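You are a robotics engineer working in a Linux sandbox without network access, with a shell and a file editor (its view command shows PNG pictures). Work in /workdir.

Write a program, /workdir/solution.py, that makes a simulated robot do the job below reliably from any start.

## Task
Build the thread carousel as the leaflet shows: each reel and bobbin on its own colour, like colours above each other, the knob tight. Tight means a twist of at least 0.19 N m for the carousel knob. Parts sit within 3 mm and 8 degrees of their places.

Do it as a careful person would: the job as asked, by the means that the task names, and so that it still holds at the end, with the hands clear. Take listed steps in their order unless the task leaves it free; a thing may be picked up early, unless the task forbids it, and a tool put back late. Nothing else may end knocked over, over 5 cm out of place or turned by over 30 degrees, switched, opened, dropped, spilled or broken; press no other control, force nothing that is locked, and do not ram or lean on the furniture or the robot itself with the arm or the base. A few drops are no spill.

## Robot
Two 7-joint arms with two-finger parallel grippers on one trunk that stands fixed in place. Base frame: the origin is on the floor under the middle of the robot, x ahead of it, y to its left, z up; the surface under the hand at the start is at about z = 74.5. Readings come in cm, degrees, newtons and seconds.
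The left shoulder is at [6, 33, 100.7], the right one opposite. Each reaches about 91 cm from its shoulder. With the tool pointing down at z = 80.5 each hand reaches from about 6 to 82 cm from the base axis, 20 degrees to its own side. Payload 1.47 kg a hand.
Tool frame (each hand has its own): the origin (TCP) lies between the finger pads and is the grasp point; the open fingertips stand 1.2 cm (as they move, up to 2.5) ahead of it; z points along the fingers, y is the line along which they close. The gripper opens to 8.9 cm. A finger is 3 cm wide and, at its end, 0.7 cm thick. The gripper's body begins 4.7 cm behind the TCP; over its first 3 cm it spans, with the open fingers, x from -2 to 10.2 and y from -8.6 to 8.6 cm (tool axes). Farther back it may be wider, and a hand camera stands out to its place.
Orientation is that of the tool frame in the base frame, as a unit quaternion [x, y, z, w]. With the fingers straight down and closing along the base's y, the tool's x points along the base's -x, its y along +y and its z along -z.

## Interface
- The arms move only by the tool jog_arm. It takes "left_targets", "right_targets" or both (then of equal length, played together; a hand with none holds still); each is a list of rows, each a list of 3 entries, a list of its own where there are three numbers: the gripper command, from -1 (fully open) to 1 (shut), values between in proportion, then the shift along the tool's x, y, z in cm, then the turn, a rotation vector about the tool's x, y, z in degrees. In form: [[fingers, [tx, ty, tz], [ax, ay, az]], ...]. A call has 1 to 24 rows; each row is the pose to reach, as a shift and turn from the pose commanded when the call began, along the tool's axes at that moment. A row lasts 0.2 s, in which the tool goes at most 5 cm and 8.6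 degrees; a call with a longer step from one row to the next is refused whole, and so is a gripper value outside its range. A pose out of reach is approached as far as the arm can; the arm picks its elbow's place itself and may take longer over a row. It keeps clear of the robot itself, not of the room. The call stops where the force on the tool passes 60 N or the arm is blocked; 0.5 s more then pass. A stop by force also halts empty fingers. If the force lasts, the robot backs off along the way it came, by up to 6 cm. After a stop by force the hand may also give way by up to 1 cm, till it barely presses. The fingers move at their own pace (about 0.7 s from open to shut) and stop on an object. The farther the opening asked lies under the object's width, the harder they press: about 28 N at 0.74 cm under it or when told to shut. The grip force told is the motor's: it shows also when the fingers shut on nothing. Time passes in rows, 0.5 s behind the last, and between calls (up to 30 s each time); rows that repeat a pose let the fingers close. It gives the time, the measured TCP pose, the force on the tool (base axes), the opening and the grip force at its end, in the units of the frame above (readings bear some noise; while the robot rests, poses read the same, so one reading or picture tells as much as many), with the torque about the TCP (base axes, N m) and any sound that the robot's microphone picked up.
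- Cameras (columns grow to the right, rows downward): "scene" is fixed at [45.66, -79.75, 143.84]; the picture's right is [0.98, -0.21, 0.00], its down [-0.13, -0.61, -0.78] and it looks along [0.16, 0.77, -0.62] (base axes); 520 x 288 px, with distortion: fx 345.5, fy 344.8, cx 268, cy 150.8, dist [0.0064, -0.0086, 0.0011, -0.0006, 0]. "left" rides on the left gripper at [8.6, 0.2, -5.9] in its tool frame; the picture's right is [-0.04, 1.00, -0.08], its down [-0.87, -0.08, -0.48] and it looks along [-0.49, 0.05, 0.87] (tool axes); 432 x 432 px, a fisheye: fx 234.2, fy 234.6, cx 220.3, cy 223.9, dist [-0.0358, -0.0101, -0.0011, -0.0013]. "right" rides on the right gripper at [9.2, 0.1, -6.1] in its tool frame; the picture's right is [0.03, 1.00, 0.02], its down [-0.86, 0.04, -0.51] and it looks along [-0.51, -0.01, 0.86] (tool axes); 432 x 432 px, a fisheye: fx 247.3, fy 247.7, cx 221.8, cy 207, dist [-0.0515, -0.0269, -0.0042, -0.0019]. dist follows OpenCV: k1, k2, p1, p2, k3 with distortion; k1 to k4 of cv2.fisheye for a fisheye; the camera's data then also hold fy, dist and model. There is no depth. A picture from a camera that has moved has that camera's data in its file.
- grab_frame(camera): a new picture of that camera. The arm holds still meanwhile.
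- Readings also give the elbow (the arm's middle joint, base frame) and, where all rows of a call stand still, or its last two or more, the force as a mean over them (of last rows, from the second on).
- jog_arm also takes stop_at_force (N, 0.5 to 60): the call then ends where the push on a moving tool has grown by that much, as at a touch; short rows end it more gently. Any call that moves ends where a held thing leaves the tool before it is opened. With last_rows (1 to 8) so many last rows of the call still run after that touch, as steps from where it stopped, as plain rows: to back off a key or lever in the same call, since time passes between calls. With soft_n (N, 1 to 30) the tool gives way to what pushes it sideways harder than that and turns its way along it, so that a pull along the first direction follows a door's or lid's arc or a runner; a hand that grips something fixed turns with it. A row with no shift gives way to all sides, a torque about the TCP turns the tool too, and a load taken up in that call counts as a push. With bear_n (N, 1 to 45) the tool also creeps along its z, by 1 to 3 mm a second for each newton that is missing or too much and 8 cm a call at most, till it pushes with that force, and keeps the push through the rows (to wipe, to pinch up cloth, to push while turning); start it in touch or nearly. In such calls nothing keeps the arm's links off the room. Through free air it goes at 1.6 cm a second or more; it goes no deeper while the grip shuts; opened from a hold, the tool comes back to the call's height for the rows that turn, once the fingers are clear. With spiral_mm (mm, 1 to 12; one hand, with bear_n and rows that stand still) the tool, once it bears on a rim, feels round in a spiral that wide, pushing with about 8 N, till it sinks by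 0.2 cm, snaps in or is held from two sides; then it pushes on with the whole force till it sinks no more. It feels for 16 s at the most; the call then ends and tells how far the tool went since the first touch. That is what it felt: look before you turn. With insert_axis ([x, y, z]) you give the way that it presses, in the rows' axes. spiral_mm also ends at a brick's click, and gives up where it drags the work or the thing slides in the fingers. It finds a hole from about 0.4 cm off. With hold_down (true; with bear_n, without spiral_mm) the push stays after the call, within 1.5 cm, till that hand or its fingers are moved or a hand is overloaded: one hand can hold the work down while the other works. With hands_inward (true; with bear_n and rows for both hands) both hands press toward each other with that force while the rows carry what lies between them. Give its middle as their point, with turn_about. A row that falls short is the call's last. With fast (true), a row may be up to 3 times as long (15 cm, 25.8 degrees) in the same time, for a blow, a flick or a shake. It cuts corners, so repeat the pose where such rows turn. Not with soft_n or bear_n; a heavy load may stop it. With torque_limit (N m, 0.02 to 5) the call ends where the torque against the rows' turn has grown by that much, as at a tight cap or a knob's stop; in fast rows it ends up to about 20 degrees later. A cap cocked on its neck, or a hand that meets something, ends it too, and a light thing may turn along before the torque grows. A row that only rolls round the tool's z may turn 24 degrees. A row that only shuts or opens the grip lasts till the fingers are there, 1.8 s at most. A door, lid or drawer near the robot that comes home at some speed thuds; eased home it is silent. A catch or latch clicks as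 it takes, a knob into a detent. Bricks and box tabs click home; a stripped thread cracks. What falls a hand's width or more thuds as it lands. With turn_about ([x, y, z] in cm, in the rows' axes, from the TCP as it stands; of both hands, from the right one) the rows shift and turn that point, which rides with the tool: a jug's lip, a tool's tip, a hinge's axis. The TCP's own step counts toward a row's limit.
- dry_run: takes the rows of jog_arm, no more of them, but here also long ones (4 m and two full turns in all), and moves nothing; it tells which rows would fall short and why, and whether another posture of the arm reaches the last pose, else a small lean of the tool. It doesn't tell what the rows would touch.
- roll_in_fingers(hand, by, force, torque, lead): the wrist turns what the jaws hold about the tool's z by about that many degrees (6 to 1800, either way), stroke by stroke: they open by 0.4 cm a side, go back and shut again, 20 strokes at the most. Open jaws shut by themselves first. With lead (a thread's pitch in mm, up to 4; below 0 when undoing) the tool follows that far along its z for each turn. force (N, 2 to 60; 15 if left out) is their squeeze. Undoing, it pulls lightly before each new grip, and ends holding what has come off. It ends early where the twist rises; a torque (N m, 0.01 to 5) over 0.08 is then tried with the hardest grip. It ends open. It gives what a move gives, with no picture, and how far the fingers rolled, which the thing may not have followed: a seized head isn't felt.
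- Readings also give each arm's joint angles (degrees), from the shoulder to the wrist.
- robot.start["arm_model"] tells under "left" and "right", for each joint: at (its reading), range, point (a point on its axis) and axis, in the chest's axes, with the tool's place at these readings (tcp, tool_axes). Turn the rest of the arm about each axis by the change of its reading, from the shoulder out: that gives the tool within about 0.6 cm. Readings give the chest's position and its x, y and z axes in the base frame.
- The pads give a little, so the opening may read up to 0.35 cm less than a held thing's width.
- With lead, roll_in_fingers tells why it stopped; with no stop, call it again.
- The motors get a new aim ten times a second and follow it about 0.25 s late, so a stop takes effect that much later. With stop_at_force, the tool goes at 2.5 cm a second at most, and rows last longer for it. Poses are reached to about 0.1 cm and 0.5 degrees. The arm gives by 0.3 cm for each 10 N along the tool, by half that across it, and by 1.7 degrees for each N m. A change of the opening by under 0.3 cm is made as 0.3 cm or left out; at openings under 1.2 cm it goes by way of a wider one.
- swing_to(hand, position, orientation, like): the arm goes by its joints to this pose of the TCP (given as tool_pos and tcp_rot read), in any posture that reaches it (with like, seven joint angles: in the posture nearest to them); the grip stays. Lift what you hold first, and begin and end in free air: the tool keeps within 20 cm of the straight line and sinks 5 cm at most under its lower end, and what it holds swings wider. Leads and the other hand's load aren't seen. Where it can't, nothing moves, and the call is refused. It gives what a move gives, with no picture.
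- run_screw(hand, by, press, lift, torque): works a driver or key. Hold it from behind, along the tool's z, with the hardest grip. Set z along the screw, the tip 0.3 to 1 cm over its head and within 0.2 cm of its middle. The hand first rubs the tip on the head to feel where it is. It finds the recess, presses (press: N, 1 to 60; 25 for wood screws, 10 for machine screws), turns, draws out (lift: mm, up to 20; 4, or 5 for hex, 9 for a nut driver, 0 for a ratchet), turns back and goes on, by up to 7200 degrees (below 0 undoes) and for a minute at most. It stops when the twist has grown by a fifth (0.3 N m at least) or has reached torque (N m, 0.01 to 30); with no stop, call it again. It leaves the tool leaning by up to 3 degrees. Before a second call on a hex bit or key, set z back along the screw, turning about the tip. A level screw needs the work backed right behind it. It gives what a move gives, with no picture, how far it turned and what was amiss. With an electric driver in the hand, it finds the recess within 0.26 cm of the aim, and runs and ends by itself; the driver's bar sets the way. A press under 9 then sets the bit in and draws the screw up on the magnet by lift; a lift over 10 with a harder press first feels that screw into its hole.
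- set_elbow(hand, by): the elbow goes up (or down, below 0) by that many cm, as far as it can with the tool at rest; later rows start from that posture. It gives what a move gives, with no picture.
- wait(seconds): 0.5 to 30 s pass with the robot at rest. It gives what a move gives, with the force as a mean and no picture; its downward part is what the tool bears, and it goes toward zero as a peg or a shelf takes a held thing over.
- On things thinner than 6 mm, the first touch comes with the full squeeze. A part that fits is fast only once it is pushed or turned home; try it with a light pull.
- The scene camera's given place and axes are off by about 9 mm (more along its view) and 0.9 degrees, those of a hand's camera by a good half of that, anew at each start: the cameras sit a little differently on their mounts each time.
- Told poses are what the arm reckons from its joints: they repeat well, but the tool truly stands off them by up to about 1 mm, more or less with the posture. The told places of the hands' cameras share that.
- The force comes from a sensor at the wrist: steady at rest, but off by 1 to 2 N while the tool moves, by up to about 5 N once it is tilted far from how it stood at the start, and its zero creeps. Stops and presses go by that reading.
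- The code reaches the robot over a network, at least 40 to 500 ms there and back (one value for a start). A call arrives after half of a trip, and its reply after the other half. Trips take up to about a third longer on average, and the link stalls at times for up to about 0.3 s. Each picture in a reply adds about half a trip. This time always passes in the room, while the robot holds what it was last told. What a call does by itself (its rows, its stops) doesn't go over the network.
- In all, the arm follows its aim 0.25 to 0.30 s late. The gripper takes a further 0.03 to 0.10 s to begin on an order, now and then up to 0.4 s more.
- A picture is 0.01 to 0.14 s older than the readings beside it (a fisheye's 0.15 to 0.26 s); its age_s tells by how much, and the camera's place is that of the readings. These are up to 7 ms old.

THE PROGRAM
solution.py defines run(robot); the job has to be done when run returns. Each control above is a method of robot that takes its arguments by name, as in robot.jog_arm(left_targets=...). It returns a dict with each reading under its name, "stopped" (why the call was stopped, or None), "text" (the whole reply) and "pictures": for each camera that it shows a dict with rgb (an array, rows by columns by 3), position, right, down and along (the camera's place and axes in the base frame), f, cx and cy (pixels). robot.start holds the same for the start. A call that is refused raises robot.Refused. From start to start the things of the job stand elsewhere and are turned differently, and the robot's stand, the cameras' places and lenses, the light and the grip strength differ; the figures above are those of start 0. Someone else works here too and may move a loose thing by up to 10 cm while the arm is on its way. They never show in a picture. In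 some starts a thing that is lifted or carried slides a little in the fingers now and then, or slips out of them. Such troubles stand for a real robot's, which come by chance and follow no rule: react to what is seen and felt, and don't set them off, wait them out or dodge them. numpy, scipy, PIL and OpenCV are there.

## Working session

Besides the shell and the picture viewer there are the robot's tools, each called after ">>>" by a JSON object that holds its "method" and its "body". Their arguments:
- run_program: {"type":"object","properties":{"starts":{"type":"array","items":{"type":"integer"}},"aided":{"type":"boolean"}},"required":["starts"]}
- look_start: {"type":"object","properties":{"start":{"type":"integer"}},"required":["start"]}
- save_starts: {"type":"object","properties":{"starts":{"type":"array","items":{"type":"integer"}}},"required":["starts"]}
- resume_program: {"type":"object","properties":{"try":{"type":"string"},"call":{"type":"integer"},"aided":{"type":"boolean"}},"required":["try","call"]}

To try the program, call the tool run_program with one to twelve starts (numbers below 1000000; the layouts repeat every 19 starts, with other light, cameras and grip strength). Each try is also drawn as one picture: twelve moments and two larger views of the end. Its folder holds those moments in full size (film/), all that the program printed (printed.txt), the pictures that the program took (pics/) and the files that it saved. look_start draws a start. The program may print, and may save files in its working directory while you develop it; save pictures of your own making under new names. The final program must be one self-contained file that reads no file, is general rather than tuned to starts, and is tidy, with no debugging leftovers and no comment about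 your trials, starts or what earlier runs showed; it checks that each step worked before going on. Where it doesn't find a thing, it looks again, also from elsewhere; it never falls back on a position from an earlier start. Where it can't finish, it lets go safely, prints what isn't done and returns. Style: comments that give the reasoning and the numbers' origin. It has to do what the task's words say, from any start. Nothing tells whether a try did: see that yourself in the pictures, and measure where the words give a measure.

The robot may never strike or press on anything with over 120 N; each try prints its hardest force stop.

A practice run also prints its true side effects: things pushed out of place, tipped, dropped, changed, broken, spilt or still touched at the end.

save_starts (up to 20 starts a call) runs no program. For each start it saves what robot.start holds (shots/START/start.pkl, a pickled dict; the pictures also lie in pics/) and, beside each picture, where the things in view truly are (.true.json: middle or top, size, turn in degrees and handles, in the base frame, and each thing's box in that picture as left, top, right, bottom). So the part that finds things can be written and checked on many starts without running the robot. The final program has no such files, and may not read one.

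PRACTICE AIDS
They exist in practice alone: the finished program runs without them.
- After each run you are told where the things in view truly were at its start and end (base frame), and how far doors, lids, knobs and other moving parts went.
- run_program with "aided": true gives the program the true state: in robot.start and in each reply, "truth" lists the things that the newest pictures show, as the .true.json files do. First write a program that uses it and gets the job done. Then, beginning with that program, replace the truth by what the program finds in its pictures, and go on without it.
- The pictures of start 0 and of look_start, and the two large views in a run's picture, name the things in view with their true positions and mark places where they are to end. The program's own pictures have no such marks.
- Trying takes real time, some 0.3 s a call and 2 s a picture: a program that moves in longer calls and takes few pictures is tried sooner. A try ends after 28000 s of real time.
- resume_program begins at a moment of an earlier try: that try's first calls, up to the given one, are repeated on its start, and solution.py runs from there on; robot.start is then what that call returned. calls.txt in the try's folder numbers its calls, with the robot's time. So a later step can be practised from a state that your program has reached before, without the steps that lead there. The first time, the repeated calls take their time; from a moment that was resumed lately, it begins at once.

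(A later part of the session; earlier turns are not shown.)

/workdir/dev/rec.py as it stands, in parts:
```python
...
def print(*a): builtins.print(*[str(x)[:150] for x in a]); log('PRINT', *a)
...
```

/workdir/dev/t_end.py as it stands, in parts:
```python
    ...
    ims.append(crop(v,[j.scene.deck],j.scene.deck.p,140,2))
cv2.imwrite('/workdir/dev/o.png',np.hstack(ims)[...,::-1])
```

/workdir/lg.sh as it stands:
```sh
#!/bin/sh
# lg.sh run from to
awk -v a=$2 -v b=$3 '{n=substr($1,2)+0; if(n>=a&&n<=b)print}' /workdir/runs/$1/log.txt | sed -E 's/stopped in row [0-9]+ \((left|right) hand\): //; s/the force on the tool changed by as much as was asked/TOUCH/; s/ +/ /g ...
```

>>> {"method": "run_program", "body": {"starts": [56,57,58,59,60,61,62,63,64,65,66,55]}}

```text
start 56: the program ran to its end; ended at 1057 s after 375 calls; force stops 0; side effects: none; picture: runs/028_start56/film.png
truly, at the start (base frame, cm): carousel base middle [66.1, -4.1, 81.3], turned -54.0 degrees; orange cotton reel middle [65.8, 14.7, 76.9], turned -151.0 degrees; orange machine bobbin middle [55.4, 20.1, 75.3], turned -57.0 degrees; red cotton reel middle [63.3, 21.2, 76.9], turned 81.0 degrees; red machine bobbin middle [54.2, 15.1, 75.3], turned 83.0 degrees; yellow cotton reel middle [77.1, 7.3, 76.1], turned 163.0 degrees; yellow machine bobbin middle [57.9, 22.8, 75.3], turned -57.0 degrees; purple cotton reel middle [69.9, 19.2, 76.9], turned -61.0 degrees; purple machine bobbin middle [59.8, 25.5, 75.3], turned 102.0 degrees; green cotton reel middle [65.2, 28.5, 76.9], turned 149.0 degrees; green machine bobbin middle [60.8, 13.0, 75.3], turned 131.0 degrees; blue cotton reel middle [75.8, 29.7, 76.1], turned 131.0 degrees; blue machine bobbin middle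 [69.8, 28.6, 75.3], turned -98.0 degrees; black cotton reel middle [48.8, 14.8, 76.1], turned 79.0 degrees; black machine bobbin middle [54.7, 23.8, 75.3], turned -127.0 degrees; wooden spacer middle [76.6, 22.8, 77.7], turned 83.0 degrees
truly, at the end (base frame, cm): carousel base middle [45.5, -2.7, 81.3], turned -83.0 degrees; orange cotton reel middle [40.1, -3.3, 77.6], turned 132.0 degrees; orange machine bobbin middle [41.4, -3.1, 84.0], turned 72.0 degrees; red cotton reel middle [42.7, -7.3, 77.6], turned -92.0 degrees; red machine bobbin middle [43.2, -6.3, 84.0], turned 48.0 degrees; yellow machine bobbin middle [46.9, -6.7, 84.0], turned -83.0 degrees; purple cotton reel middle [50.6, -4.4, 77.6], turned -143.0 degrees; purple machine bobbin middle [49.5, -4.2, 84.0], turned 156.0 degrees; green cotton reel middle [50.1, 0.1, 77.6], turned 42.0 degrees; green machine bobbin middle [49.2, -0.6, 84.0], turned 111.0 degrees; blue cotton reel middle [46.1, 2.7, 77.6], turned -46.0 degrees; blue machine bobbin middle [46.1, 1.4, 84.0], turned 107.0 degrees; black cotton reel middle [41.7, 1.1, 77.6], turned 170.0 degrees; black machine bobbin middle [42.6, 0.3, 84.0], turned -12.0 degrees; bobbin deck middle [45.6, -2.7, 83.9], turned -85.0 degrees; brass dish middle [45.5, -2.8, 85.7], turned -99.0 degrees
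The purple reel: it is no longer there
The carousel is built.
real 1709 cpu 112

start 57: the program ran to its end; ended at 968 s after 372 calls; force stops 0; side effects: none; picture: runs/028_start57/film.png
truly, at the start (base frame, cm): carousel base middle [71.2, -4.5, 82.1], turned 126.0 degrees; orange cotton reel middle [64.2, 30.1, 77.5], turned -126.0 degrees; orange machine bobbin middle [48.4, 20.7, 75.1], turned 73.0 degrees; red cotton reel middle [66.1, 18.4, 77.5], turned 33.0 degrees; red machine bobbin middle [60.7, 30.4, 75.8], turned 63.0 degrees; yellow cotton reel middle [73.5, 34.7, 76.7], turned -5.0 degrees; yellow machine bobbin middle [60.4, 26.4, 75.8], turned -34.0 degrees; blue cotton reel middle [48.0, 32.9, 76.7], turned -106.0 degrees; blue machine bobbin middle [56.6, 19.2, 75.8], turned -161.0 degrees; green cotton reel middle [72.2, 27.0, 77.5], turned -97.0 degrees; green machine bobbin middle [53.2, 20.2, 75.8], turned 46.0 degrees; purple cotton reel middle [65.2, 24.3, 77.5], turned 108.0 degrees; purple machine bobbin middle [53.1, 14.6, 75.8], turned -17.0 degrees; black cotton reel middle [76.3, 28.5, 76.7], turned -175.0 degrees; black machine bobbin middle [53.5, 27.0, 75.8], turned -50.0 degrees; wooden spacer middle [74.1, 14.9, 79.0], turned 164.0 degrees
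truly, at the end (base frame, cm): carousel base middle [44.7, -3.1, 82.1], turned 109.0 degrees; orange cotton reel middle [50.0, -1.3, 78.2], turned 61.0 degrees; orange machine bobbin middle [48.9, -1.8, 84.8], turned 91.0 degrees; red cotton reel middle [46.6, 2.2, 78.2], turned 123.0 degrees; red machine bobbin middle [46.2, 1.0, 84.8], turned 63.0 degrees; yellow cotton reel middle [41.8, 1.7, 78.2], turned -169.0 degrees; yellow machine bobbin middle [42.4, 0.6, 84.8], turned -22.0 degrees; blue cotton reel middle [39.1, -2.5, 78.2], turned 137.0 degrees; blue machine bobbin middle [40.3, -2.7, 84.8], turned -4.0 degrees; green cotton reel middle [40.7, -7.1, 78.2], turned 122.0 degrees; green machine bobbin middle [41.5, -6.2, 84.8], turned -171.0 degrees; purple cotton reel middle [45.3, -8.8, 78.2], turned 3.0 degrees; purple machine bobbin middle [45.1, -7.5, 84.8], turned -5.0 degrees; black cotton reel middle [49.4, -6.2, 78.2], turned 95.0 degrees; black machine bobbin middle [48.4, -5.6, 84.8], turned -149.0 degrees; wooden spacer middle [44.6, -3.1, 79.8], turned 162.0 degrees
The knob: it is no longer there
The carousel is built.
real 1494 cpu 109

start 58: the program ran to its end; ended at 1059 s after 419 calls; force stops 0; side effects: none; picture: runs/028_start58/film.png
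truly, at the start (base frame, cm): carousel base middle [58.1, -0.9, 82.3], turned 157.0 degrees; red cotton reel middle [73.2, 29.6, 77.6], turned -25.0 degrees; red machine bobbin middle [53.8, 30.7, 76.0], turned 112.0 degrees; orange cotton reel middle [66.0, 30.1, 77.6], turned 80.0 degrees; orange machine bobbin middle [77.5, 21.6, 75.2], turned 167.0 degrees; yellow cotton reel middle [66.7, 23.2, 77.6], turned -170.0 degrees; yellow machine bobbin middle [59.4, 22.4, 76.0], turned 150.0 degrees; green cotton reel middle [71.1, 16.8, 77.6], turned -152.0 degrees; green machine bobbin middle [52.8, 15.9, 76.0], turned -46.0 degrees; blue cotton reel middle [59.3, 16.8, 77.6], turned 170.0 degrees; blue machine bobbin middle [59.0, 32.5, 76.0], turned -78.0 degrees; purple cotton reel middle [60.6, 28.0, 77.6], turned -130.0 degrees; purple machine bobbin middle [55.6, 19.1, 76.0], turned -137.0 degrees; black cotton reel middle [49.8, 23.9, 76.9], turned 0.0 degrees; black machine bobbin middle [54.9, 26.4, 76.0], turned -92.0 degrees; wooden spacer middle [71.2, 9.2, 78.5], turned -104.0 degrees
truly, at the end (base frame, cm): carousel base middle [47.9, -0.4, 82.3], turned 160.0 degrees; red cotton reel middle [50.0, 4.9, 78.4], turned 145.0 degrees; red machine bobbin middle [49.3, 3.8, 85.2], turned 144.0 degrees; orange cotton reel middle [45.0, 4.4, 78.4], turned -154.0 degrees; orange machine bobbin middle [45.5, 3.3, 85.2], turned -86.0 degrees; yellow cotton reel middle [42.3, 0.3, 78.4], turned -26.0 degrees; yellow machine bobbin middle [43.5, -0.1, 85.2], turned 5.0 degrees; green machine bobbin middle [44.8, -3.7, 85.2], turned 16.0 degrees; blue cotton reel middle [48.5, -6.1, 78.4], turned 81.0 degrees; blue machine bobbin middle [48.5, -4.9,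 85.2], turned -119.0 degrees; purple cotton reel middle [52.7, -3.5, 78.4], turned 177.0 degrees; purple machine bobbin middle [51.7, -2.8, 85.2], turned 81.0 degrees; black cotton reel middle [53.3, 1.3, 78.4], turned 7.0 degrees; black machine bobbin middle [52.2, 1.1, 85.2], turned 22.0 degrees; wooden spacer middle [47.9, -0.4, 80.1], turned -104.0 degrees; bobbin deck middle [47.9, -0.5, 85.1], turned 162.0 degrees
The blue reel: it is no longer there
The deck: it slipped out
The black bobbin: it slipped out
The carousel is built.
real 1672 cpu 121

start 59: the program ran to its end; ended at 969 s after 379 calls; force stops 0; side effects: none; picture: runs/028_start59/film.png
truly, at the start (base frame, cm): carousel base middle [65.4, -10.2, 82.0], turned 34.0 degrees; orange cotton reel middle [68.6, 21.6, 77.3], turned -19.0 degrees; orange machine bobbin middle [48.8, 20.0, 74.8], turned -35.0 degrees; purple cotton reel middle [61.7, 15.3, 77.3], turned 54.0 degrees; purple machine bobbin middle [65.7, 30.4, 75.6], turned 161.0 degrees; yellow cotton reel middle [55.0, 32.8, 76.5], turned 174.0 degrees; yellow machine bobbin middle [56.3, 13.8, 75.6], turned -123.0 degrees; green cotton reel middle [66.8, 16.3, 77.3], turned -58.0 degrees; green machine bobbin middle [61.4, 21.3, 75.6], turned 75.0 degrees; blue cotton reel middle [75.6, 28.2, 77.3], turned -67.0 degrees; blue machine bobbin middle [64.7, 26.3, 75.6], turned -93.0 degrees; red cotton reel middle [73.1, 5.0, 75.7], turned 8.0 degrees; red machine bobbin middle [53.9, 23.8, 75.6], turned 75.0 degrees; black cotton reel middle [61.7, 32.3, 76.5], turned 12.0 degrees; black machine bobbin middle [53.0, 17.6, 75.6], turned -98.0 degrees; wooden spacer middle [66.8, 10.2, 78.9], turned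 -175.0 degrees
truly, at the end (base frame, cm): 
The carousel is built.
real 1532 cpu 95

start 60: the program ran to its end; ended at 979 s after 385 calls; force stops 0; side effects: none; picture: runs/028_start60/film.png
truly, at the start (base frame, cm): carousel base middle [66.8, -7.5, 81.2], turned 129.0 degrees; orange cotton reel middle [66.8, 29.3, 76.7], turned 105.0 degrees; orange machine bobbin middle [51.2, 15.1, 74.4], turned 177.0 degrees; green cotton reel middle [75.4, 18.2, 76.7], turned 39.0 degrees; green machine bobbin middle [59.6, 23.8, 75.1], turned -81.0 degrees; yellow cotton reel middle [66.8, 21.4, 76.7], turned -29.0 degrees; yellow machine bobbin middle [57.5, 16.6, 75.1], turned 63.0 degrees; blue cotton reel middle [75.8, 24.3, 76.7], turned -148.0 degrees; blue machine bobbin middle [78.8, 10.4, 74.4], turned -41.0 degrees; red cotton reel middle [80.4, 31.3, 75.9], turned 76.0 degrees; red machine bobbin middle [58.8, 28.1, 75.1], turned 18.0 degrees; purple cotton reel middle [68.0, 16.6, 76.7], turned -117.0 degrees; purple machine bobbin middle [61.7, 17.1, 75.1], turned 128.0 degrees; black cotton reel middle [59.1, 13.3, 76.7], turned 117.0 degrees; black machine bobbin middle [55.0, 26.9, 75.1], turned 63.0 degrees; wooden spacer middle [66.6, 12.8, 78.2], turned 76.0 degrees
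truly, at the end (base frame, cm): carousel base middle [46.7, -0.7, 81.2], turned 146.0 degrees; orange cotton reel middle [49.8, 3.8, 77.4], turned 137.0 degrees; orange machine bobbin middle [49.0, 2.9, 83.8], turned -119.0 degrees; green cotton reel middle [45.1, 4.4, 77.4], turned -128.0 degrees; green machine bobbin middle [45.3, 3.2, 83.8], turned -14.0 degrees; yellow cotton reel middle [41.7, 1.1, 77.4], turned 83.0 degrees; yellow machine bobbin middle [42.7, 0.6, 83.8], turned -130.0 degrees; blue cotton reel middle [42.1, -3.5, 77.4], turned 167.0 degrees; blue machine bobbin middle [43.1, -3.2, 83.8], turned -117.0 degrees; red cotton reel middle [46.1, -6.2, 77.4], turned 148.0 degrees; red machine bobbin middle [46.4, -5.0, 83.8], turned -52.0 degrees; purple cotton reel middle [50.5, -4.7, 77.4], turned -33.0 degrees; purple machine bobbin middle [49.8, -3.8, 83.8], turned 37.0 degrees; black cotton reel middle [52.1, -0.3, 77.4], turned 97.0 degrees; black machine bobbin middle [51.0, -0.2, 83.8], turned 56.0 degrees; wooden spacer middle [46.8, -0.8, 79.0], turned 76.0 degrees
The deck: it is no longer there
The carousel is built.
real 1604 cpu 95

start 61: the program ran to its end; ended at 969 s after 409 calls; force stops 0; side effects: none; picture: runs/028_start61/film.png
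truly, at the start (base frame, cm): carousel base middle [65.3, -0.9, 83.0], turned -73.0 degrees; orange cotton reel middle [63.9, 17.8, 78.3], turned 130.0 degrees; orange machine bobbin middle [80.7, 9.2, 75.8], turned -5.0 degrees; green cotton reel middle [67.9, 31.5, 78.3], turned 129.0 degrees; green machine bobbin middle [60.6, 28.1, 76.6], turned 59.0 degrees; yellow cotton reel middle [76.9, 23.0, 78.3], turned 161.0 degrees; yellow machine bobbin middle [57.2, 32.4, 76.6], turned -5.0 degrees; blue cotton reel middle [84.3, 29.8, 76.7], turned -81.0 degrees; blue machine bobbin middle [54.6, 17.4, 75.8], turned 6.0 degrees; purple cotton reel middle [71.4, 24.6, 78.3], turned 140.0 degrees; purple machine bobbin middle [65.7, 24.0, 76.6], turned 75.0 degrees; red cotton reel middle [82.5, 23.3, 77.5], turned 32.0 degrees; red machine bobbin middle [68.2, 27.4, 76.6], turned 176.0 degrees; black cotton reel middle [71.3, 20.3, 78.3], turned -159.0 degrees; black machine bobbin middle [57.3, 21.2, 76.6], turned 58.0 degrees; wooden spacer middle [73.4, 32.3, 79.9], turned 125.0 degrees
truly, at the end (base frame, cm): 
The orange reel: it is no longer there
The carousel is built.
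real 1507 cpu 100

start 62: the program ran to its end; ended at 960 s after 367 calls; force stops 0; side effects: none; picture: runs/028_start62/film.png
truly, at the start (base frame, cm): carousel base middle [59.1, 3.7, 82.8], turned -96.0 degrees; orange cotton reel middle [72.8, 29.5, 78.3], turned 104.0 degrees; orange machine bobbin middle [47.5, 38.3, 76.0], turned -110.0 degrees; red cotton reel middle [66.7, 36.5, 78.3], turned -65.0 degrees; red machine bobbin middle [61.0, 31.5, 76.8], turned -171.0 degrees; yellow cotton reel middle [75.0, 20.2, 77.6], turned 99.0 degrees; yellow machine bobbin middle [59.0, 27.9, 76.8], turned 175.0 degrees; blue cotton reel middle [70.4, 40.5, 77.6], turned -108.0 degrees; blue machine bobbin middle [49.7, 16.8, 76.0], turned 105.0 degrees; green cotton reel middle [65.8, 24.5, 78.3], turned -96.0 degrees; green machine bobbin middle [53.7, 33.8, 76.8], turned -1.0 degrees; purple cotton reel middle [57.7, 38.1, 78.3], turned -106.0 degrees; purple machine bobbin middle [54.0, 38.0, 76.8], turned -155.0 degrees; black cotton reel middle [57.0, 24.1, 78.3], turned 8.0 degrees; black machine bobbin middle [51.8, 25.6, 76.8], turned -114.0 degrees; wooden spacer middle [62.6, 19.9, 79.9], turned -10.0 degrees
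truly, at the end (base frame, cm): carousel base middle [47.7, 1.4, 82.8], turned -67.0 degrees; orange cotton reel middle [42.8, -0.8, 79.1], turned 151.0 degrees; orange machine bobbin middle [43.8, -0.3, 85.4], turned 150.0 degrees; red cotton reel middle [46.2, -3.8, 79.1], turned 126.0 degrees; red machine bobbin middle [46.5, -2.6, 85.4], turned 151.0 degrees; yellow cotton reel middle [50.8, -3.0, 79.1], turned 166.0 degrees; yellow machine bobbin middle [50.2, -2.0, 85.4], turned 64.0 degrees; blue cotton reel middle [53.1, 1.1, 79.1], turned 128.0 degrees; blue machine bobbin middle [51.9, 1.3, 85.4], turned 124.0 degrees; green cotton reel middle [51.2, 5.5, 79.1], turned 10.0 degrees; green machine bobbin middle [50.5, 4.7, 85.4], turned 135.0 degrees; purple cotton reel middle [46.7, 6.7, 79.1], turned 175.0 degrees; purple machine bobbin middle [46.9, 5.6, 85.4], turned -100.0 degrees; black cotton reel middle [42.9, 3.9, 79.1], turned -151.0 degrees; black machine bobbin middle [43.9, 3.4, 85.4], turned -26.0 degrees; wooden spacer middle [47.7, 1.4, 80.6], turned -13.0 degrees
The carousel is built.
real 1606 cpu 92

start 63: the program ran to its end; ended at 997 s after 366 calls; force stops 0; side effects: none; picture: runs/028_start63/film.png
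truly, at the start (base frame, cm): carousel base middle [61.4, -7.8, 82.1], turned 98.0 degrees; red cotton reel middle [75.5, 16.3, 77.5], turned 43.0 degrees; red machine bobbin middle [52.8, 19.8, 75.9], turned 56.0 degrees; green cotton reel middle [65.5, 30.4, 77.5], turned 66.0 degrees; green machine bobbin middle [54.8, 29.6, 75.9], turned 3.0 degrees; yellow cotton reel middle [50.7, 14.3, 76.8], turned 53.0 degrees; yellow machine bobbin middle [54.6, 15.2, 75.9], turned -82.0 degrees; blue cotton reel middle [60.3, 18.7, 77.5], turned 62.0 degrees; blue machine bobbin middle [61.6, 27.0, 75.9], turned -140.0 degrees; orange cotton reel middle [66.1, 17.5, 77.5], turned -42.0 degrees; orange machine bobbin middle [58.1, 10.6, 75.9], turned 84.0 degrees; purple cotton reel middle [64.6, 22.8, 77.5], turned -56.0 degrees; purple machine bobbin middle [60.9, 30.4, 75.9], turned -56.0 degrees; black cotton reel middle [72.9, 33.7, 77.5], turned 118.0 degrees; black machine bobbin middle [68.9, 28.8, 75.9], turned -35.0 degrees; wooden spacer middle [79.3, 21.1, 78.3], turned 118.0 degrees
truly, at the end (base frame, cm): carousel base middle [46.0, -3.1, 82.1], turned 86.0 degrees; red cotton reel middle [51.6, -3.4, 78.3], turned -56.0 degrees; red machine bobbin middle [50.3, -3.2, 84.9], turned -18.0 degrees; green cotton reel middle [49.8, 1.1, 78.3], turned -129.0 degrees; green machine bobbin middle [48.9, 0.3, 84.9], turned -132.0 degrees; yellow cotton reel middle [45.1, 2.4, 78.3], turned 103.0 degrees; yellow machine bobbin middle [45.2, 1.4, 84.9], turned -71.0 degrees; blue cotton reel middle [41.2, -0.3, 78.3], turned 176.0 degrees; blue machine bobbin middle [42.0, -0.8, 84.9], turned 107.0 degrees; orange cotton reel middle [40.8, -5.1, 78.3], turned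 -91.0 degrees; orange machine bobbin middle [41.9, -4.6, 84.9], turned -105.0 degrees; purple cotton reel middle [44.4, -8.5, 78.3], turned -102.0 degrees; purple machine bobbin middle [44.7, -7.2, 84.9], turned 164.0 degrees; black cotton reel middle [49.2, -7.6, 78.3], turned -137.0 degrees; black machine bobbin middle [48.5, -6.6, 84.9], turned -8.0 degrees; wooden spacer middle [46.0, -3.1, 79.9], turned 124.0 degrees
The carousel is built.
real 1627 cpu 99

start 64: the program ran to its end; ended at 918 s after 373 calls; force stops 0; side effects: none; picture: runs/028_start64/film.png
truly, at the start (base frame, cm): carousel base middle [65.5, -4.7, 81.3], turned 8.0 degrees; blue cotton reel middle [73.1, 32.6, 76.0], turned -45.0 degrees; blue machine bobbin middle [51.8, 13.9, 75.2], turned -75.0 degrees; green cotton reel middle [68.4, 16.8, 76.8], turned 14.0 degrees; green machine bobbin middle [50.1, 22.2, 75.2], turned -123.0 degrees; yellow cotton reel middle [74.7, 19.4, 76.0], turned -112.0 degrees; yellow machine bobbin middle [64.7, 13.8, 75.2], turned 102.0 degrees; red cotton reel middle [61.9, 19.2, 76.8], turned 141.0 degrees; red machine bobbin middle [58.4, 27.8, 75.2], turned 44.0 degrees; orange cotton reel middle [55.6, 14.2, 76.8], turned 51.0 degrees; orange machine bobbin middle [66.1, 33.1, 74.5], turned -38.0 degrees; purple cotton reel middle [63.2, 23.8, 76.8], turned 42.0 degrees; purple machine bobbin middle [56.9, 19.1, 75.2], turned 177.0 degrees; black cotton reel middle [71.1, 12.6, 76.8], turned 102.0 degrees; black machine bobbin middle [51.9, 25.5, 75.2], turned 84.0 degrees; wooden spacer middle [45.5, 23.9, 77.6], turned 26.0 degrees
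truly, at the end (base frame, cm): carousel base middle [43.5, -4.5, 81.3], turned -1.0 degrees; blue cotton reel middle [43.4, -10.0, 77.5], turned -67.0 degrees; blue machine bobbin middle [43.5, -8.9, 84.0], turned 141.0 degrees; green cotton reel middle [47.8, -8.0, 77.5], turned -135.0 degrees; green machine bobbin middle [46.9, -7.3, 84.0], turned -81.0 degrees; yellow cotton reel middle [48.9, -3.4, 77.5], turned -38.0 degrees; yellow machine bobbin middle [47.7, -3.7, 84.0], turned 18.0 degrees; red cotton reel middle [46.0, 0.3, 77.5], turned 98.0 degrees; red machine bobbin middle [45.4, -0.7, 84.0], turned 25.0 degrees; orange cotton reel middle [41.2, 0.4, 77.5], turned -176.0 degrees; orange machine bobbin middle [41.7, -0.7, 84.0], turned -15.0 degrees; purple cotton reel middle [38.3, -3.2, 77.5], turned 92.0 degrees; purple machine bobbin middle [39.4, -3.6, 84.0], turned -67.0 degrees; black cotton reel middle [39.2, -7.8, 77.5], turned 11.0 degrees; black machine bobbin middle [40.2, -7.2, 84.0], turned -119.0 degrees; wooden spacer middle [43.6, -4.6, 79.1], turned 15.0 degrees
The cushion: it is no longer there
The carousel is built.
real 1555 cpu 98

start 65: the program ran to its end; ended at 979 s after 394 calls; force stops 0; side effects: none; picture: runs/028_start65/film.png
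truly, at the start (base frame, cm): carousel base middle [62.2, 11.4, 82.2], turned 40.0 degrees; green cotton reel middle [67.7, 48.6, 77.5], turned 61.0 degrees; green machine bobbin middle [52.4, 44.9, 75.9], turned -113.0 degrees; red cotton reel middle [74.7, 40.0, 76.7], turned 126.0 degrees; red machine bobbin middle [58.6, 31.6, 75.9], turned 99.0 degrees; yellow cotton reel middle [75.8, 27.0, 76.7], turned -2.0 degrees; yellow machine bobbin middle [58.7, 41.8, 75.9], turned -88.0 degrees; orange cotton reel middle [56.4, 35.8, 77.5], turned -130.0 degrees; orange machine bobbin middle [47.9, 26.3, 75.1], turned -2.0 degrees; purple cotton reel middle [63.9, 35.6, 77.5], turned 148.0 degrees; purple machine bobbin middle [49.4, 42.5, 75.9], turned 51.0 degrees; blue cotton reel middle [58.7, 48.3, 77.5], turned -70.0 degrees; blue machine bobbin middle [54.8, 40.6, 75.9], turned 158.0 degrees; black cotton reel middle [77.4, 33.4, 76.0], turned -73.0 degrees; black machine bobbin middle [51.6, 39.4, 75.9], turned 49.0 degrees; wooden spacer middle [67.6, 31.3, 79.1], turned 99.0 degrees
truly, at the end (base frame, cm): carousel base middle [42.0, 5.7, 82.2], turned 27.0 degrees; green cotton reel middle [44.6, 0.6, 78.3], turned 158.0 degrees; green machine bobbin middle [43.9, 1.6, 85.0], turned -20.0 degrees; red cotton reel middle [47.6, 4.5, 78.3], turned 12.0 degrees; red machine bobbin middle [46.3, 4.6, 85.0], turned 144.0 degrees; yellow cotton reel middle [46.5, 9.3, 78.3], turned -145.0 degrees; yellow machine bobbin middle [45.5, 8.4, 85.0], turned 40.0 degrees; orange cotton reel middle [42.0, 11.4, 78.3], turned -99.0 degrees; orange machine bobbin middle [42.0, 10.2, 85.0], turned 71.0 degrees; purple cotton reel middle [37.5, 9.1, 78.3], turned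 97.0 degrees; purple machine bobbin middle [38.5, 8.4, 85.0], turned -26.0 degrees; blue cotton reel middle [36.5, 4.3, 78.3], turned 95.0 degrees; blue machine bobbin middle [37.6, 4.7, 85.0], turned -2.0 degrees; black cotton reel middle [39.6, 0.5, 78.3], turned -167.0 degrees; black machine bobbin middle [40.0, 1.7, 85.0], turned 138.0 degrees; wooden spacer middle [42.1, 5.7, 79.9], turned 103.0 degrees
The black reel: it slipped out
The carousel is built.
real 1546 cpu 99

start 66: the program ran to its end; ended at 927 s after 406 calls; force stops 0; side effects: none; picture: runs/028_start66/film.png
truly, at the start (base frame, cm): carousel base middle [66.5, -14.0, 81.8], turned -51.0 degrees; orange cotton reel middle [61.5, 20.7, 77.2], turned 148.0 degrees; orange machine bobbin middle [78.2, 3.8, 74.8], turned 25.0 degrees; red cotton reel middle [66.4, 18.8, 77.2], turned 114.0 degrees; red machine bobbin middle [71.4, 23.3, 75.6], turned 83.0 degrees; yellow cotton reel middle [50.4, 5.4, 76.4], turned -108.0 degrees; yellow machine bobbin middle [56.3, 12.5, 75.6], turned 169.0 degrees; blue cotton reel middle [50.4, 21.2, 75.7], turned -92.0 degrees; blue machine bobbin middle [55.8, 18.7, 75.6], turned -77.0 degrees; green cotton reel middle [55.5, 8.2, 77.2], turned -29.0 degrees; green machine bobbin middle [62.4, 14.5, 75.6], turned 131.0 degrees; purple cotton reel middle [66.0, 11.5, 77.2], turned -103.0 degrees; purple machine bobbin middle [58.8, 26.3, 75.6], turned 88.0 degrees; black cotton reel middle [78.7, 10.6, 76.4], turned 44.0 degrees; black machine bobbin middle [53.1, 15.6, 75.6], turned -52.0 degrees; wooden spacer middle [69.9, 3.9, 78.8], turned -149.0 degrees
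truly, at the end (base frame, cm): carousel base middle [40.9, -6.5, 81.8], turned -65.0 degrees; orange cotton reel middle [35.9, -8.9, 77.9], turned 35.0 degrees; orange machine bobbin middle [37.0, -8.4, 84.5], turned -60.0 degrees; red cotton reel middle [39.6, -12.0, 77.9], turned 161.0 degrees; red machine bobbin middle [39.9, -10.8, 84.5], turned -29.0 degrees; yellow cotton reel middle [44.2, -11.0, 77.9], turned -152.0 degrees; yellow machine bobbin middle [43.6, -10.0, 84.5], turned 43.0 degrees; blue cotton reel middle [46.5, -6.7, 77.9], turned -123.0 degrees; blue machine bobbin middle [45.3, -6.6, 84.5], turned 165.0 degrees; green cotton reel middle [44.5, -2.2, 77.9], turned 34.0 degrees; green machine bobbin middle [43.7, -3.2, 84.5], turned 164.0 degrees; purple cotton reel middle [39.7, -1.0, 77.9], turned 35.0 degrees; purple machine bobbin middle [40.0, -2.3, 84.5], turned 119.0 degrees; black cotton reel middle [35.9, -4.1, 77.9], turned -172.0 degrees; black machine bobbin middle [37.0, -4.6, 84.5], turned 60.0 degrees; wooden spacer middle [40.9, -6.6, 79.5], turned -156.0 degrees
The dish: the fingers met something
The carousel is built.
real 1506 cpu 97

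start 55: the program ran to its end; ended at 1132 s after 452 calls; force stops 0; side effects: none; picture: runs/028_start55/film.png
truly, at the start (base frame, cm): carousel base middle [73.4, -9.3, 83.1], turned 102.0 degrees; red cotton reel middle [58.6, 26.6, 77.7], turned 0.0 degrees; red machine bobbin middle [71.6, 12.1, 76.8], turned 7.0 degrees; orange cotton reel middle [76.4, 29.7, 78.5], turned 76.0 degrees; orange machine bobbin middle [66.8, 15.8, 76.8], turned -66.0 degrees; yellow cotton reel middle [86.5, 17.5, 77.7], turned -111.0 degrees; yellow machine bobbin middle [72.2, 26.7, 76.8], turned 156.0 degrees; green cotton reel middle [75.7, 15.5, 78.5], turned 5.0 degrees; green machine bobbin middle [64.3, 21.4, 76.8], turned 173.0 degrees; blue cotton reel middle [58.2, 14.8, 77.7], turned 13.0 degrees; blue machine bobbin middle [64.5, 29.1, 76.8], turned 83.0 degrees; purple cotton reel middle [75.8, 23.7, 78.5], turned 140.0 degrees; purple machine bobbin middle [67.8, 32.0, 76.8], turned 83.0 degrees; black cotton reel middle [83.7, 25.3, 78.5], turned 85.0 degrees; black machine bobbin middle [70.7, 22.3, 76.8], turned -77.0 degrees; wooden spacer middle [85.7, 8.6, 79.3], turned 50.0 degrees
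truly, at the end (base frame, cm): carousel base middle [47.2, 0.1, 83.1], turned 90.0 degrees; red cotton reel middle [52.9, 0.2, 79.2], turned 25.0 degrees; red machine bobbin middle [51.7, 0.0, 86.0], turned 141.0 degrees; orange cotton reel middle [50.8, 4.5, 79.2], turned -60.0 degrees; orange machine bobbin middle [50.0, 3.5, 86.0], turned 55.0 degrees; yellow cotton reel middle [46.0, 5.6, 79.2], turned -37.0 degrees; yellow machine bobbin middle [46.2, 4.4, 86.0], turned -97.0 degrees; green cotton reel middle [42.2, 2.6, 79.2], turned -18.0 degrees; green machine bobbin middle [43.1, 2.0, 86.0], turned -76.0 degrees; blue cotton reel middle [42.1, -2.4, 79.2], turned -137.0 degrees; blue machine bobbin middle [43.1, -1.9, 86.0], turned -145.0 degrees; purple cotton reel middle [46.0, -5.5, 79.2], turned 116.0 degrees; purple machine bobbin middle [46.1, -4.3, 86.0], turned 38.0 degrees; black cotton reel middle [50.8, -4.4, 79.2], turned 54.0 degrees; black machine bobbin middle [50.0, -3.5, 86.0], turned -75.0 degrees; wooden spacer middle [47.2, 0.1, 80.9], turned 55.0 degrees
The black reel: it slipped out
The black reel: it slipped out
The yellow bobbin: it slipped out
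The carousel is built.
real 1659 cpu 97
```

```bash
cd /workdir && python sm.py $(cd runs; ls -d 028_*) | cut -c1-420; ls runs/028_start59/film; for k in 55 56 57 58 59 60 61 62 63 64 65 66; do grep -E "tighten" runs/028_start$k/log.txt | tail -1 | sed -E 's/ +/ /g; s/ J[-0-9,]+//; s/hand=.*lead=1.25//' | cut -c1-230; done
```

```text
028_start55 1132s: 58 swing | 75 swing | 87 down spacer | 102 soft spacer | 104 spiral spacer [-0.16,0.04,-3.5] | 163 soft orange reel | 164 spiral orange reel [-0.11,-0.34,-2.9] | 189 down black reel | 197!The black reel: it slipped out | 213 down yellow reel | 217 swing | 239 down black reel | 239!The black reel: it slipped out | 255 down black reel | 287 weak base is_s 0.32 | 381!The yellow bobbin: it slipped out 
028_start56 1057s: 27 swing | 62 swing | 76 swing | 155 weak purple reel pick 0.03 | 155!The purple reel: it is no longer there | 222 weak base is_s 0.38 | 337 soft dish | 375!The carousel is built.
028_start57 968s: 72 swing | 206 weak base is_s 0.39 | 253 weak green bobbin pick 0.4 | 340 weak knob pick 0.2 | 340!The knob: it is no longer there | 363 soft knob | 372!The carousel is built.
028_start58 1059s: 72 swing | 89 soft spacer | 123 weak blue reel pick 0.05 | 123!The blue reel: it is no longer there | 129 swing | 212!The deck: it slipped out | 235 weak base is_s 0.32 | 270!The black bobbin: it slipped out | 318 soft black bobbin | 319 spiral black bobbin [-0.23,-0.23,-1.26] | 344 down orange bobbin | 372 soft dish | 373 spiral dish [-0.23,0.22,-3.54] | 406 soft knob | 410 spiral knob [-0.1,0.19,
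028_start59 969s: 13 swing | 75 swing | 91 soft spacer | 191 down red reel | 195 weak red reel pick 0.4 | 223 soft deck | 227 weak base is_s 0.35 | 331 swing | 379!The carousel is built.
028_start60 979s: 60 swing | 75 swing | 201 weak deck pick 0.05 | 201!The deck: it is no longer there | 224 weak base is_s 0.37 | 318 down blue bobbin | 361 soft cushion | 362 spiral cushion [-0.18,-0.09,-3.12] | 385!The carousel is built.
028_start61 969s: 90 weak orange reel pick 0.03 | 90!The orange reel: it is no longer there | 178 down red reel | 203 down blue reel | 235 weak base is_s 0.23 | 330 down orange bobbin | 355 down dish | 400 soft knob | 409!The carousel is built.
028_start62 960s: 13 swing | 73 swing | 89 soft spacer | 213 weak base is_s 0.3 | 324 soft dish | 325 spiral dish [-0.27,0.05,-3.48] | 358 soft knob | 367!The carousel is built.
028_start63 997s: 27 swing | 62 swing | 91 soft spacer | 198 swing | 214 weak base is_s 0.3 | 327 soft dish | 328 spiral dish [0.11,-0.18,-3.59] | 366!The carousel is built.
028_start64 918s: 60 swing | 74 swing | 190 soft yellow reel | 210 weak base is_s 0.41 | 222 soft blue bobbin | 329 swing | 331 weak cushion pick 0.21 | 331!The cushion: it is no longer there | 373!The carousel is built.
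028_start65 979s: 102 soft orange reel | 189 down black reel | 189!The black reel: it slipped out | 205 down black reel | 209 swing | 238 soft deck | 242 weak base is_s 0.31 | 394!The carousel is built.
028_start66 927s: 61 swing | 169 down black reel | 195 down blue reel | 286 swing | 322 down orange bobbin | 342 touch dish | 343!The dish: the fingers met something | 363 soft dish | 379 soft cushion | 380 spiral cushion [-0.19,-0.09,-3.2] | 398 soft knob | 406!The carousel is built.
00_0s.png
01_40s.png
02_66s.png
03_112s.png
04_149s.png
05_217s.png
06_280s.png
07_398s.png
08_498s.png
09_692s.png
10_846s.png
11_969s.png
[449 1124s] r fit_part.tighten [47.15 0.09 92.52] h22 l1 w4.2 F [ 0.3 0.2 -0.4] Tz -0.01  fingers rolled: 282.0 | strokes: 4 | stopped: the twist at the wrist rose to the torque asked for
[372 1050s] r fit_part.tighten [45.51 -2.62 90.46] h110 l0 w3.96 F [ 0.1 -0.2 -0.3] Tz 0.0  fingers rolled: 592.0 | strokes: 7 | stopped: the twist at the wrist rose to the torque asked for
[369 960s] r fit_part.tighten [44.63 -3.14 91.44] h64 l1 w4.11 F [ 0.6 -0.1 -0.8] Tz 0.0  fingers rolled: 40.0 | strokes: 2 | stopped: the twist at the wrist rose to the torque asked for
[416 1051s] r fit_part.tighten [47.96 -0.41 91.83] h-23 l1 w4.29 F [-0.1 -0.5 -0.3] Tz 0.0  fingers rolled: 489.0 | strokes: 5 | stopped: the twist at the wrist rose to the torque asked for
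[376 962s] r fit_part.tighten [44.02 -3.1 91.52] h51 l0 w4.33 F [-0.1 0.5 -0.1] Tz 0.0  fingers rolled: 592.0 | strokes: 6 | stopped: the twist at the wrist rose to the torque asked for
[382 972s] r fit_part.tighten [46.76 -0.75 90.34] h33 l1 w4.08 F [ 0.3 -0.2 0.1] Tz -0.01  fingers rolled: 798.0 | strokes: 7 | stopped: the twist at the wrist rose to the torque asked for
[406 962s] r fit_part.tighten [47.58 -0.4 92.69] h54 l1 w4.4 F [-0.3 -0.9 0.3] Tz 0.01  fingers rolled: 51.0 | strokes: 2 | stopped: the twist at the wrist rose to the torque asked for
[364 953s] r fit_part.tighten [47.7 1.41 91.88] h61 l0 w3.92 F [ 0.3 -0.6 -0.7] Tz -0.01  fingers rolled: 594.0 | strokes: 6 | stopped: the twist at the wrist rose to the torque asked for
[363 989s] r fit_part.tighten [46. -3.08 91.59] h38 l0 w4.12 F [ 0.1 -0.2 -0.1] Tz -0.03  fingers rolled: 618.0 | strokes: 6 | stopped: the twist at the wrist rose to the torque asked for
[370 911s] r fit_part.tighten [43.59 -4.56 90.54] h-39 l0 w4.07 F [ 0. 0.2 -0.5] Tz 0.0  fingers rolled: 489.0 | strokes: 5 | stopped: the twist at the wrist rose to the torque asked for
[391 972s] l fit_part.tighten [41.8 5.84 92.05] h-86 l6 w4.2 F [-0.2 -0.3 0. ] Tz 0.0  fingers rolled: 489.0 | strokes: 5 | stopped: the twist at the wrist rose to the torque asked for
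[403 920s] r fit_part.tighten [40.88 -6.73 91.28] h-35 l5 w4.16 F [-0.6 0.8 0.9] Tz -0.02  fingers rolled: 860.0 | strokes: 7 | stopped: the twist at the wrist rose to the torque asked for
```

```bash
cd /workdir && cat > dev/ends.py <<'E'
import cv2, glob, sys, numpy as np
ims=[]
for d in sorted(glob.glob(f'/workdir/runs/{sys.argv[1]}_start*')):
    f=sorted(glob.glob(d+'/film/*.png'))[-1]; im=cv2.imread(f)
    # the pink cushion marks the carousel
    h=cv2.cvtColor(cv2.GaussianBlur(im,(0,0),1),cv2.COLOR_BGR2HSV)
    first=cv2.imread(sorted(glob.glob(d+'/film/*.png'))[0])
    m=(h[...,1]>130)&(h[...,2]>70)&((h[...,0]>22)&(h[...,0]<175))&(np.abs(im.astype(int)-first).sum(2)>60)
    s=cv2.GaussianBlur(m.astype(np.float32),(0,0),18); y,x=np.unravel_index(s.argmax(),s.shape)
    r=int(im.shape[1]*0.11)
    c=cv2.copyMakeBorder(im,r,r,r,r,0)[y:y+2*r,x:x+2*r]; c=cv2.resize(c,(330,330),interpolation=cv2.INTER_CUBIC)
    cv2.putText(c,d.split('start')[-1],(4,18),0,.6,(0,255,255),2); ims.append(c)
while len(ims)%4: ims.append(ims[0]*0)
cv2.imwrite('/workdir/dev/o.png',np.vstack([np.hstack(ims[i:i+4]) for i in range(0,len(ims),4)])); print(im.shape)
E
python dev/ends.py 028
```

```text
(400, 640, 3)
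```

View /workdir/dev/o.png

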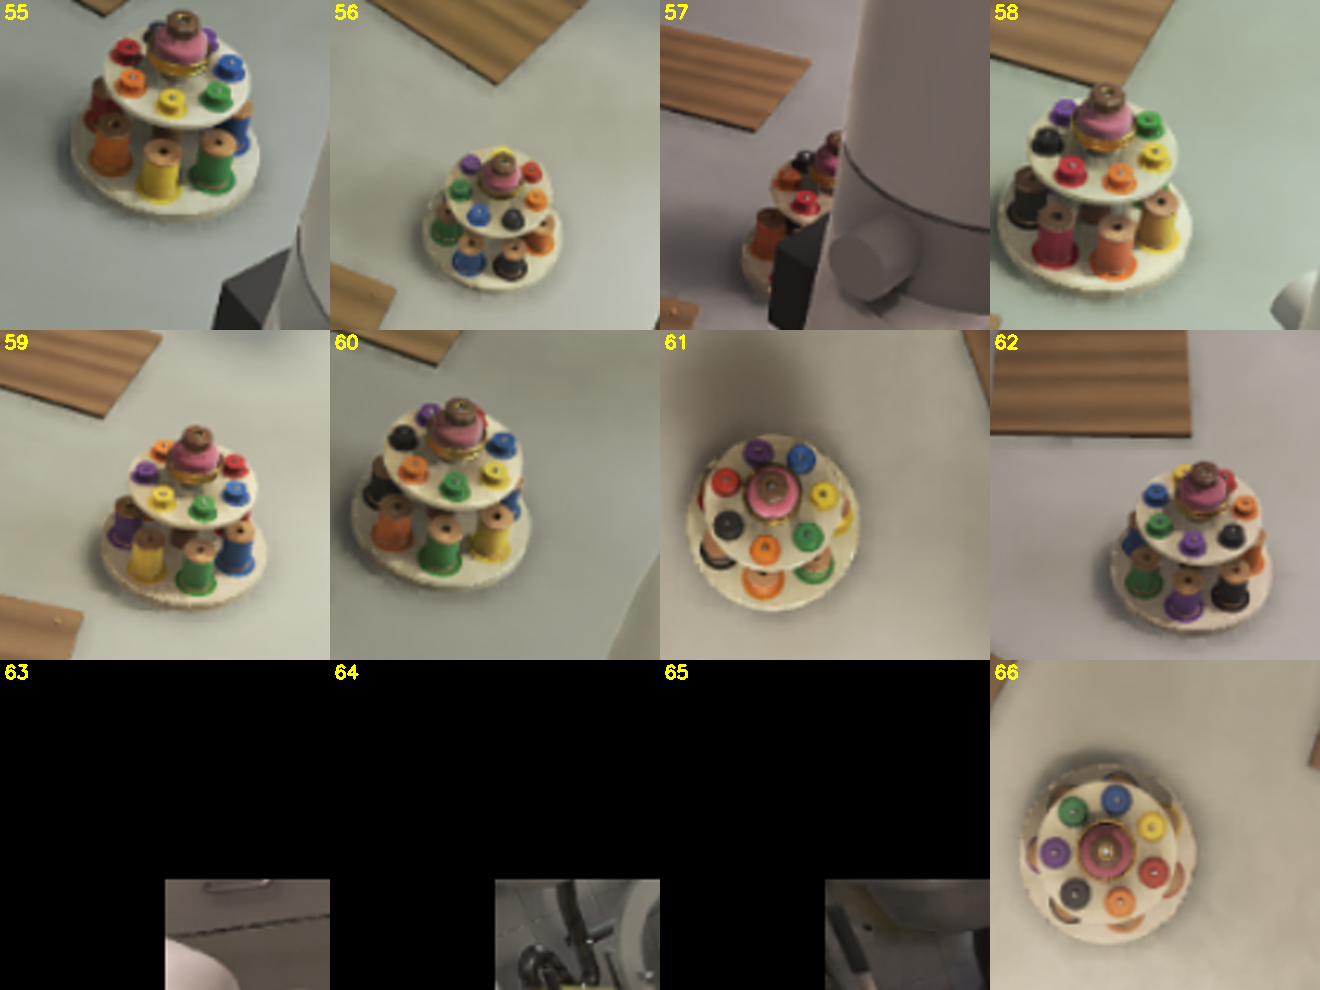

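```bash
cd /workdir && ./lg.sh 028_start65 181 190 | grep -v "look "; ./lg.sh 028_start55 182 198 | grep -v "look "; ./lg.sh 028_start55 232 240 | grep -v "look "; ./lg.sh 028_start66 339 358 | grep -v "look "
```

```text
[181] track base 1 sc 0.75 moved [-0. 0.01 0.] -0.1 at [41.99 5.67 82.17] tilt 0.0
[181] track red reel 1 sc 0.67 moved [-0.01 0.01 0.] 0.0 at [47.55 4.5 78.28] tilt 0.0
[181] PART black reel
[182] l pick.travel [76.29 32.87 83.45] h17 l50 w4.79 F [-0.1 -0.7 0.2] Tz 0.08 
[183] track black reel 1 sc 0.62 moved [-0.03 0.12 -0.02] -1.0 at [77.35 33.39 75.82] tilt 90.5
[184] l pick.lower [76.12 33.04 77.34] h17 l50 w4.79 F [-0.4 -0.7 0.3] Tz 0.07 
[185] track black reel 1 sc 0.58 moved [-0.02 -0.13 0.04] -0.2 at [77.33 33.25 75.86] tilt 89.9
[185] track black reel 2 sc 0.55 moved [-0.01 -0.12 0.01] -0.3 at [77.34 33.27 75.83] tilt 89.7
[186] l pick.jaws [76.1 33.06 77.33] h17 l50 w3.05 F [-0.2 -0.6 0.5] Tz 0.08 
[187] l set_down.travel [40.12 46.64 82.18] h32 l35 w3.05 F [0. 0.2 -0.2] Tz 0.02 
[188] load sc 0.61 [-0.34 0. 1.92] at [38.96 45.9 80.8] tilt 3.0
[189] l set_down.lower [40.09 46.63 80.28] h33 l33 w1.79 F [0. 0. -0.1] the held thing left the tool
[189] PRINT The black reel: it slipped out
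[190] l look_from.travel [39.03 48.85 95.92] h26 l16 w8.88 F [0. -0.2 0.] 
[182] l pick.travel [83.5 25.15 85.85] h15 l20 w4.84 F [0.1 -0.2 -0.2] 
[183] track black reel 1 sc 0.67 moved [-0.02 0.06 0.] 0.0 at [83.6 25.3 78.41] tilt 0.0
[184] l pick.lower [83.5 25.27 81.76] h15 l20 w4.84 F [0.2 -0.2 0.] 
[185] track black reel 1 sc 0.66 moved [0.01 0.07 0.] 0.0 at [83.6 25.36 78.41] tilt 0.0
[185] track black reel 2 sc 0.64 moved [0.01 -0.01 0.] 0.0 at [83.61 25.29 78.41] tilt 0.0
[186] l pick.jaws [83.51 25.35 81.73] h15 l20 w2.92 F [0.1 0. 0.] 
[187] l set_down.travel [50.84 42.43 84.96] h15 l20 w2.92 F [0.3 -0.2 -0.3] 
[188] load sc 0.70 [-1. 0.04 3.14] at [50.99 42.42 81.67] tilt 0.1
[189] l set_down.lower [50.93 42.38 81.] h15 l20 w2.92 F [0.2 0. 0.2] TOUCH
[190] l let_go.jaws [50.93 42.38 81.] h15 l20 w4.51 F [0.3 -0.1 -0.3] 
[191] l let_go.move [50.88 42.39 84.94] h15 l20 w4.51 F [0.2 -0.2 -0.2] 
[191] PART black reel
[192] l pick.travel [51.11 42.34 84.9] h15 l0 w4.84 F [0. -0.1 -0.2] Tz -0.02 
[193] track black reel 1 sc 0.79 moved [-0.11 0.02 0.] 0.0 at [50.97 42.39 77.61] tilt 0.0
[194] l pick.lower [51. 42.44 80.85] h15 l0 w4.84 F [-0.2 0. -0.2] Tz -0.02 
[195] track black reel 1 sc 0.70 moved [-0.06 -0.01 0.] 0.0 at [50.91 42.38 77.61] tilt 0.0
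[195] track black reel 2 sc 0.73 moved [-0.02 -0.01 0.] 0.0 at [50.95 42.38 77.61] tilt 0.0
[196] l pick.jaws [50.99 42.43 80.86] h15 l0 w2.92 F [-0.2 -0.2 -0.2] 
[197] l insert.travel [50.87 29.81 87.83] h-12 l0 w1.84 F [0.1 0. 0.] the held thing left the tool
[197] PRINT The black reel: it slipped out
[198] l look_from.travel [50.76 35.99 95.38] h4 l23 w8.88 F [0.2 -0.3 -0.2] 
[232] l pick.travel [52.16 38.56 84.33] h60 l55 w4.84 F [0.9 0. 0.] Tz 0.09 
[233] track black reel 1 sc 0.60 moved [0. -0.11 0.01] -0.9 at [52.97 39.69 76.9] tilt 90.5
[234] l pick.lower [52.31 38.48 78.34] h60 l55 w4.84 F [0.8 0.1 -0.1] Tz 0.08 
[235] track black reel 1 sc 0.61 moved [0. 0.01 0.] 0.2 at [52.98 39.7 76.9] tilt 89.3
[235] track black reel 2 sc 0.60 moved [0. 0. 0.02] 0.3 at [52.98 39.69 76.91] tilt 90.1
[236] l pick.jaws [52.31 38.48 78.35] h60 l55 w3.04 F [1. 0. 0.] Tz 0.09 
[237] l set_down.travel [51.7 43.73 82.96] h60 l35 w3.04 F [-0.4 0.6 0.] Tz 0.03 
[238] load sc 0.58 [-0.38 0.06 1.96] at [51.03 42.47 81.56] tilt 1.7
[239] l set_down.lower [51.66 43.7 81.09] h60 l33 w1.84 F [-0.6 0.3 0.1] Tz 0.04 the held thing left the tool
[239] PRINT The black reel: it slipped out
[240] l look_from.travel [51.57 47.27 95.08] h17 l26 w8.88 F [0.3 -0.3 -0.1] 
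[339] l travel.park [30.11 46.12 104.07] h-41 l0 w2.68 F [-0.6 -0.5 0.] 
[340] r pick.travel [55.27 -28.68 83.17] h-23 l0 w6.96 F [-0.7 0.6 0.8] 
[341] track dish 1 sc 0.68 moved [0.01 -0.05 0.] 0.0 at [55.25 -28.78 75.5] tilt 0.0
[342] r pick.lower [55.32 -28.75 78.07] h-22 l0 w6.96 F [-0.7 0.4 1.7] Tz -0.02 TOUCH
[343] r pick.move [55.2 -28.79 78.17] h-22 l0 w6.96 F [-0.4 0.2 0.5] 
[343] PRINT The dish: the fingers met something
[344] r look_from.travel [57.17 -23.71 93.97] h11 l29 w8.84 F [-1.3 -2.9 1.4] Tz 0.18 
[346] r look_from.travel [42.58 -24.51 95.34] h14 l16 w8.84 F [-1.1 -1.1 1.2] Tz 0.03 
[348] r look_from.travel [42.03 -35.24 95.37] h-3 l15 w8.84 F [-1.6 -1.2 1.1] Tz 0.03 
[350] r look_from.travel [56.81 -35.31 94.02] h-2 l28 w8.84 F [-1.7 -2.7 1.2] Tz 0.19 
[351] found dish 0.67 [56.28 -35.13 75.25] at [56.28 -35.13 75.25] tilt 0.0
[351] PART dish
[352] r pick.travel [56.26 -35.09 83.22] h8 l0 w6.96 F [-0.5 0.4 0.8] 
[353] track dish 1 sc 0.66 moved [-0.02 0.09 0.] -0.0 at [56.26 -35.04 75.5] tilt 0.0
[354] r pick.lower [56.28 -35.08 77.47] h8 l0 w6.96 F [-0.6 0.2 0.9] 
[355] track dish 1 sc 0.72 moved [-0.11 -0.07 0.] 0.0 at [56.15 -35.11 75.5] tilt 0.0
[355] track dish 2 sc 0.65 moved [-0.04 -0.03 0.] 0.0 at [56.22 -35.07 75.5] tilt 0.0
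[356] r pick.jaws [56.27 -35.08 77.47] h8 l0 w5.08 F [-0.7 0.1 0.8] 
[357] r insert.travel [41.16 -6.81 96.66] h8 l0 w5.08 F [-0.5 0.2 -0.2] 
[358] load sc 0.87 [-0.1 0.06 1.97] at [41.06 -6.87 94.69] tilt 0.1
[358] track deck 1 sc 0.85 moved [-0.06 -0.11 0.] 0.1 at [41.01 -6.99 84.41] tilt 0.0
```

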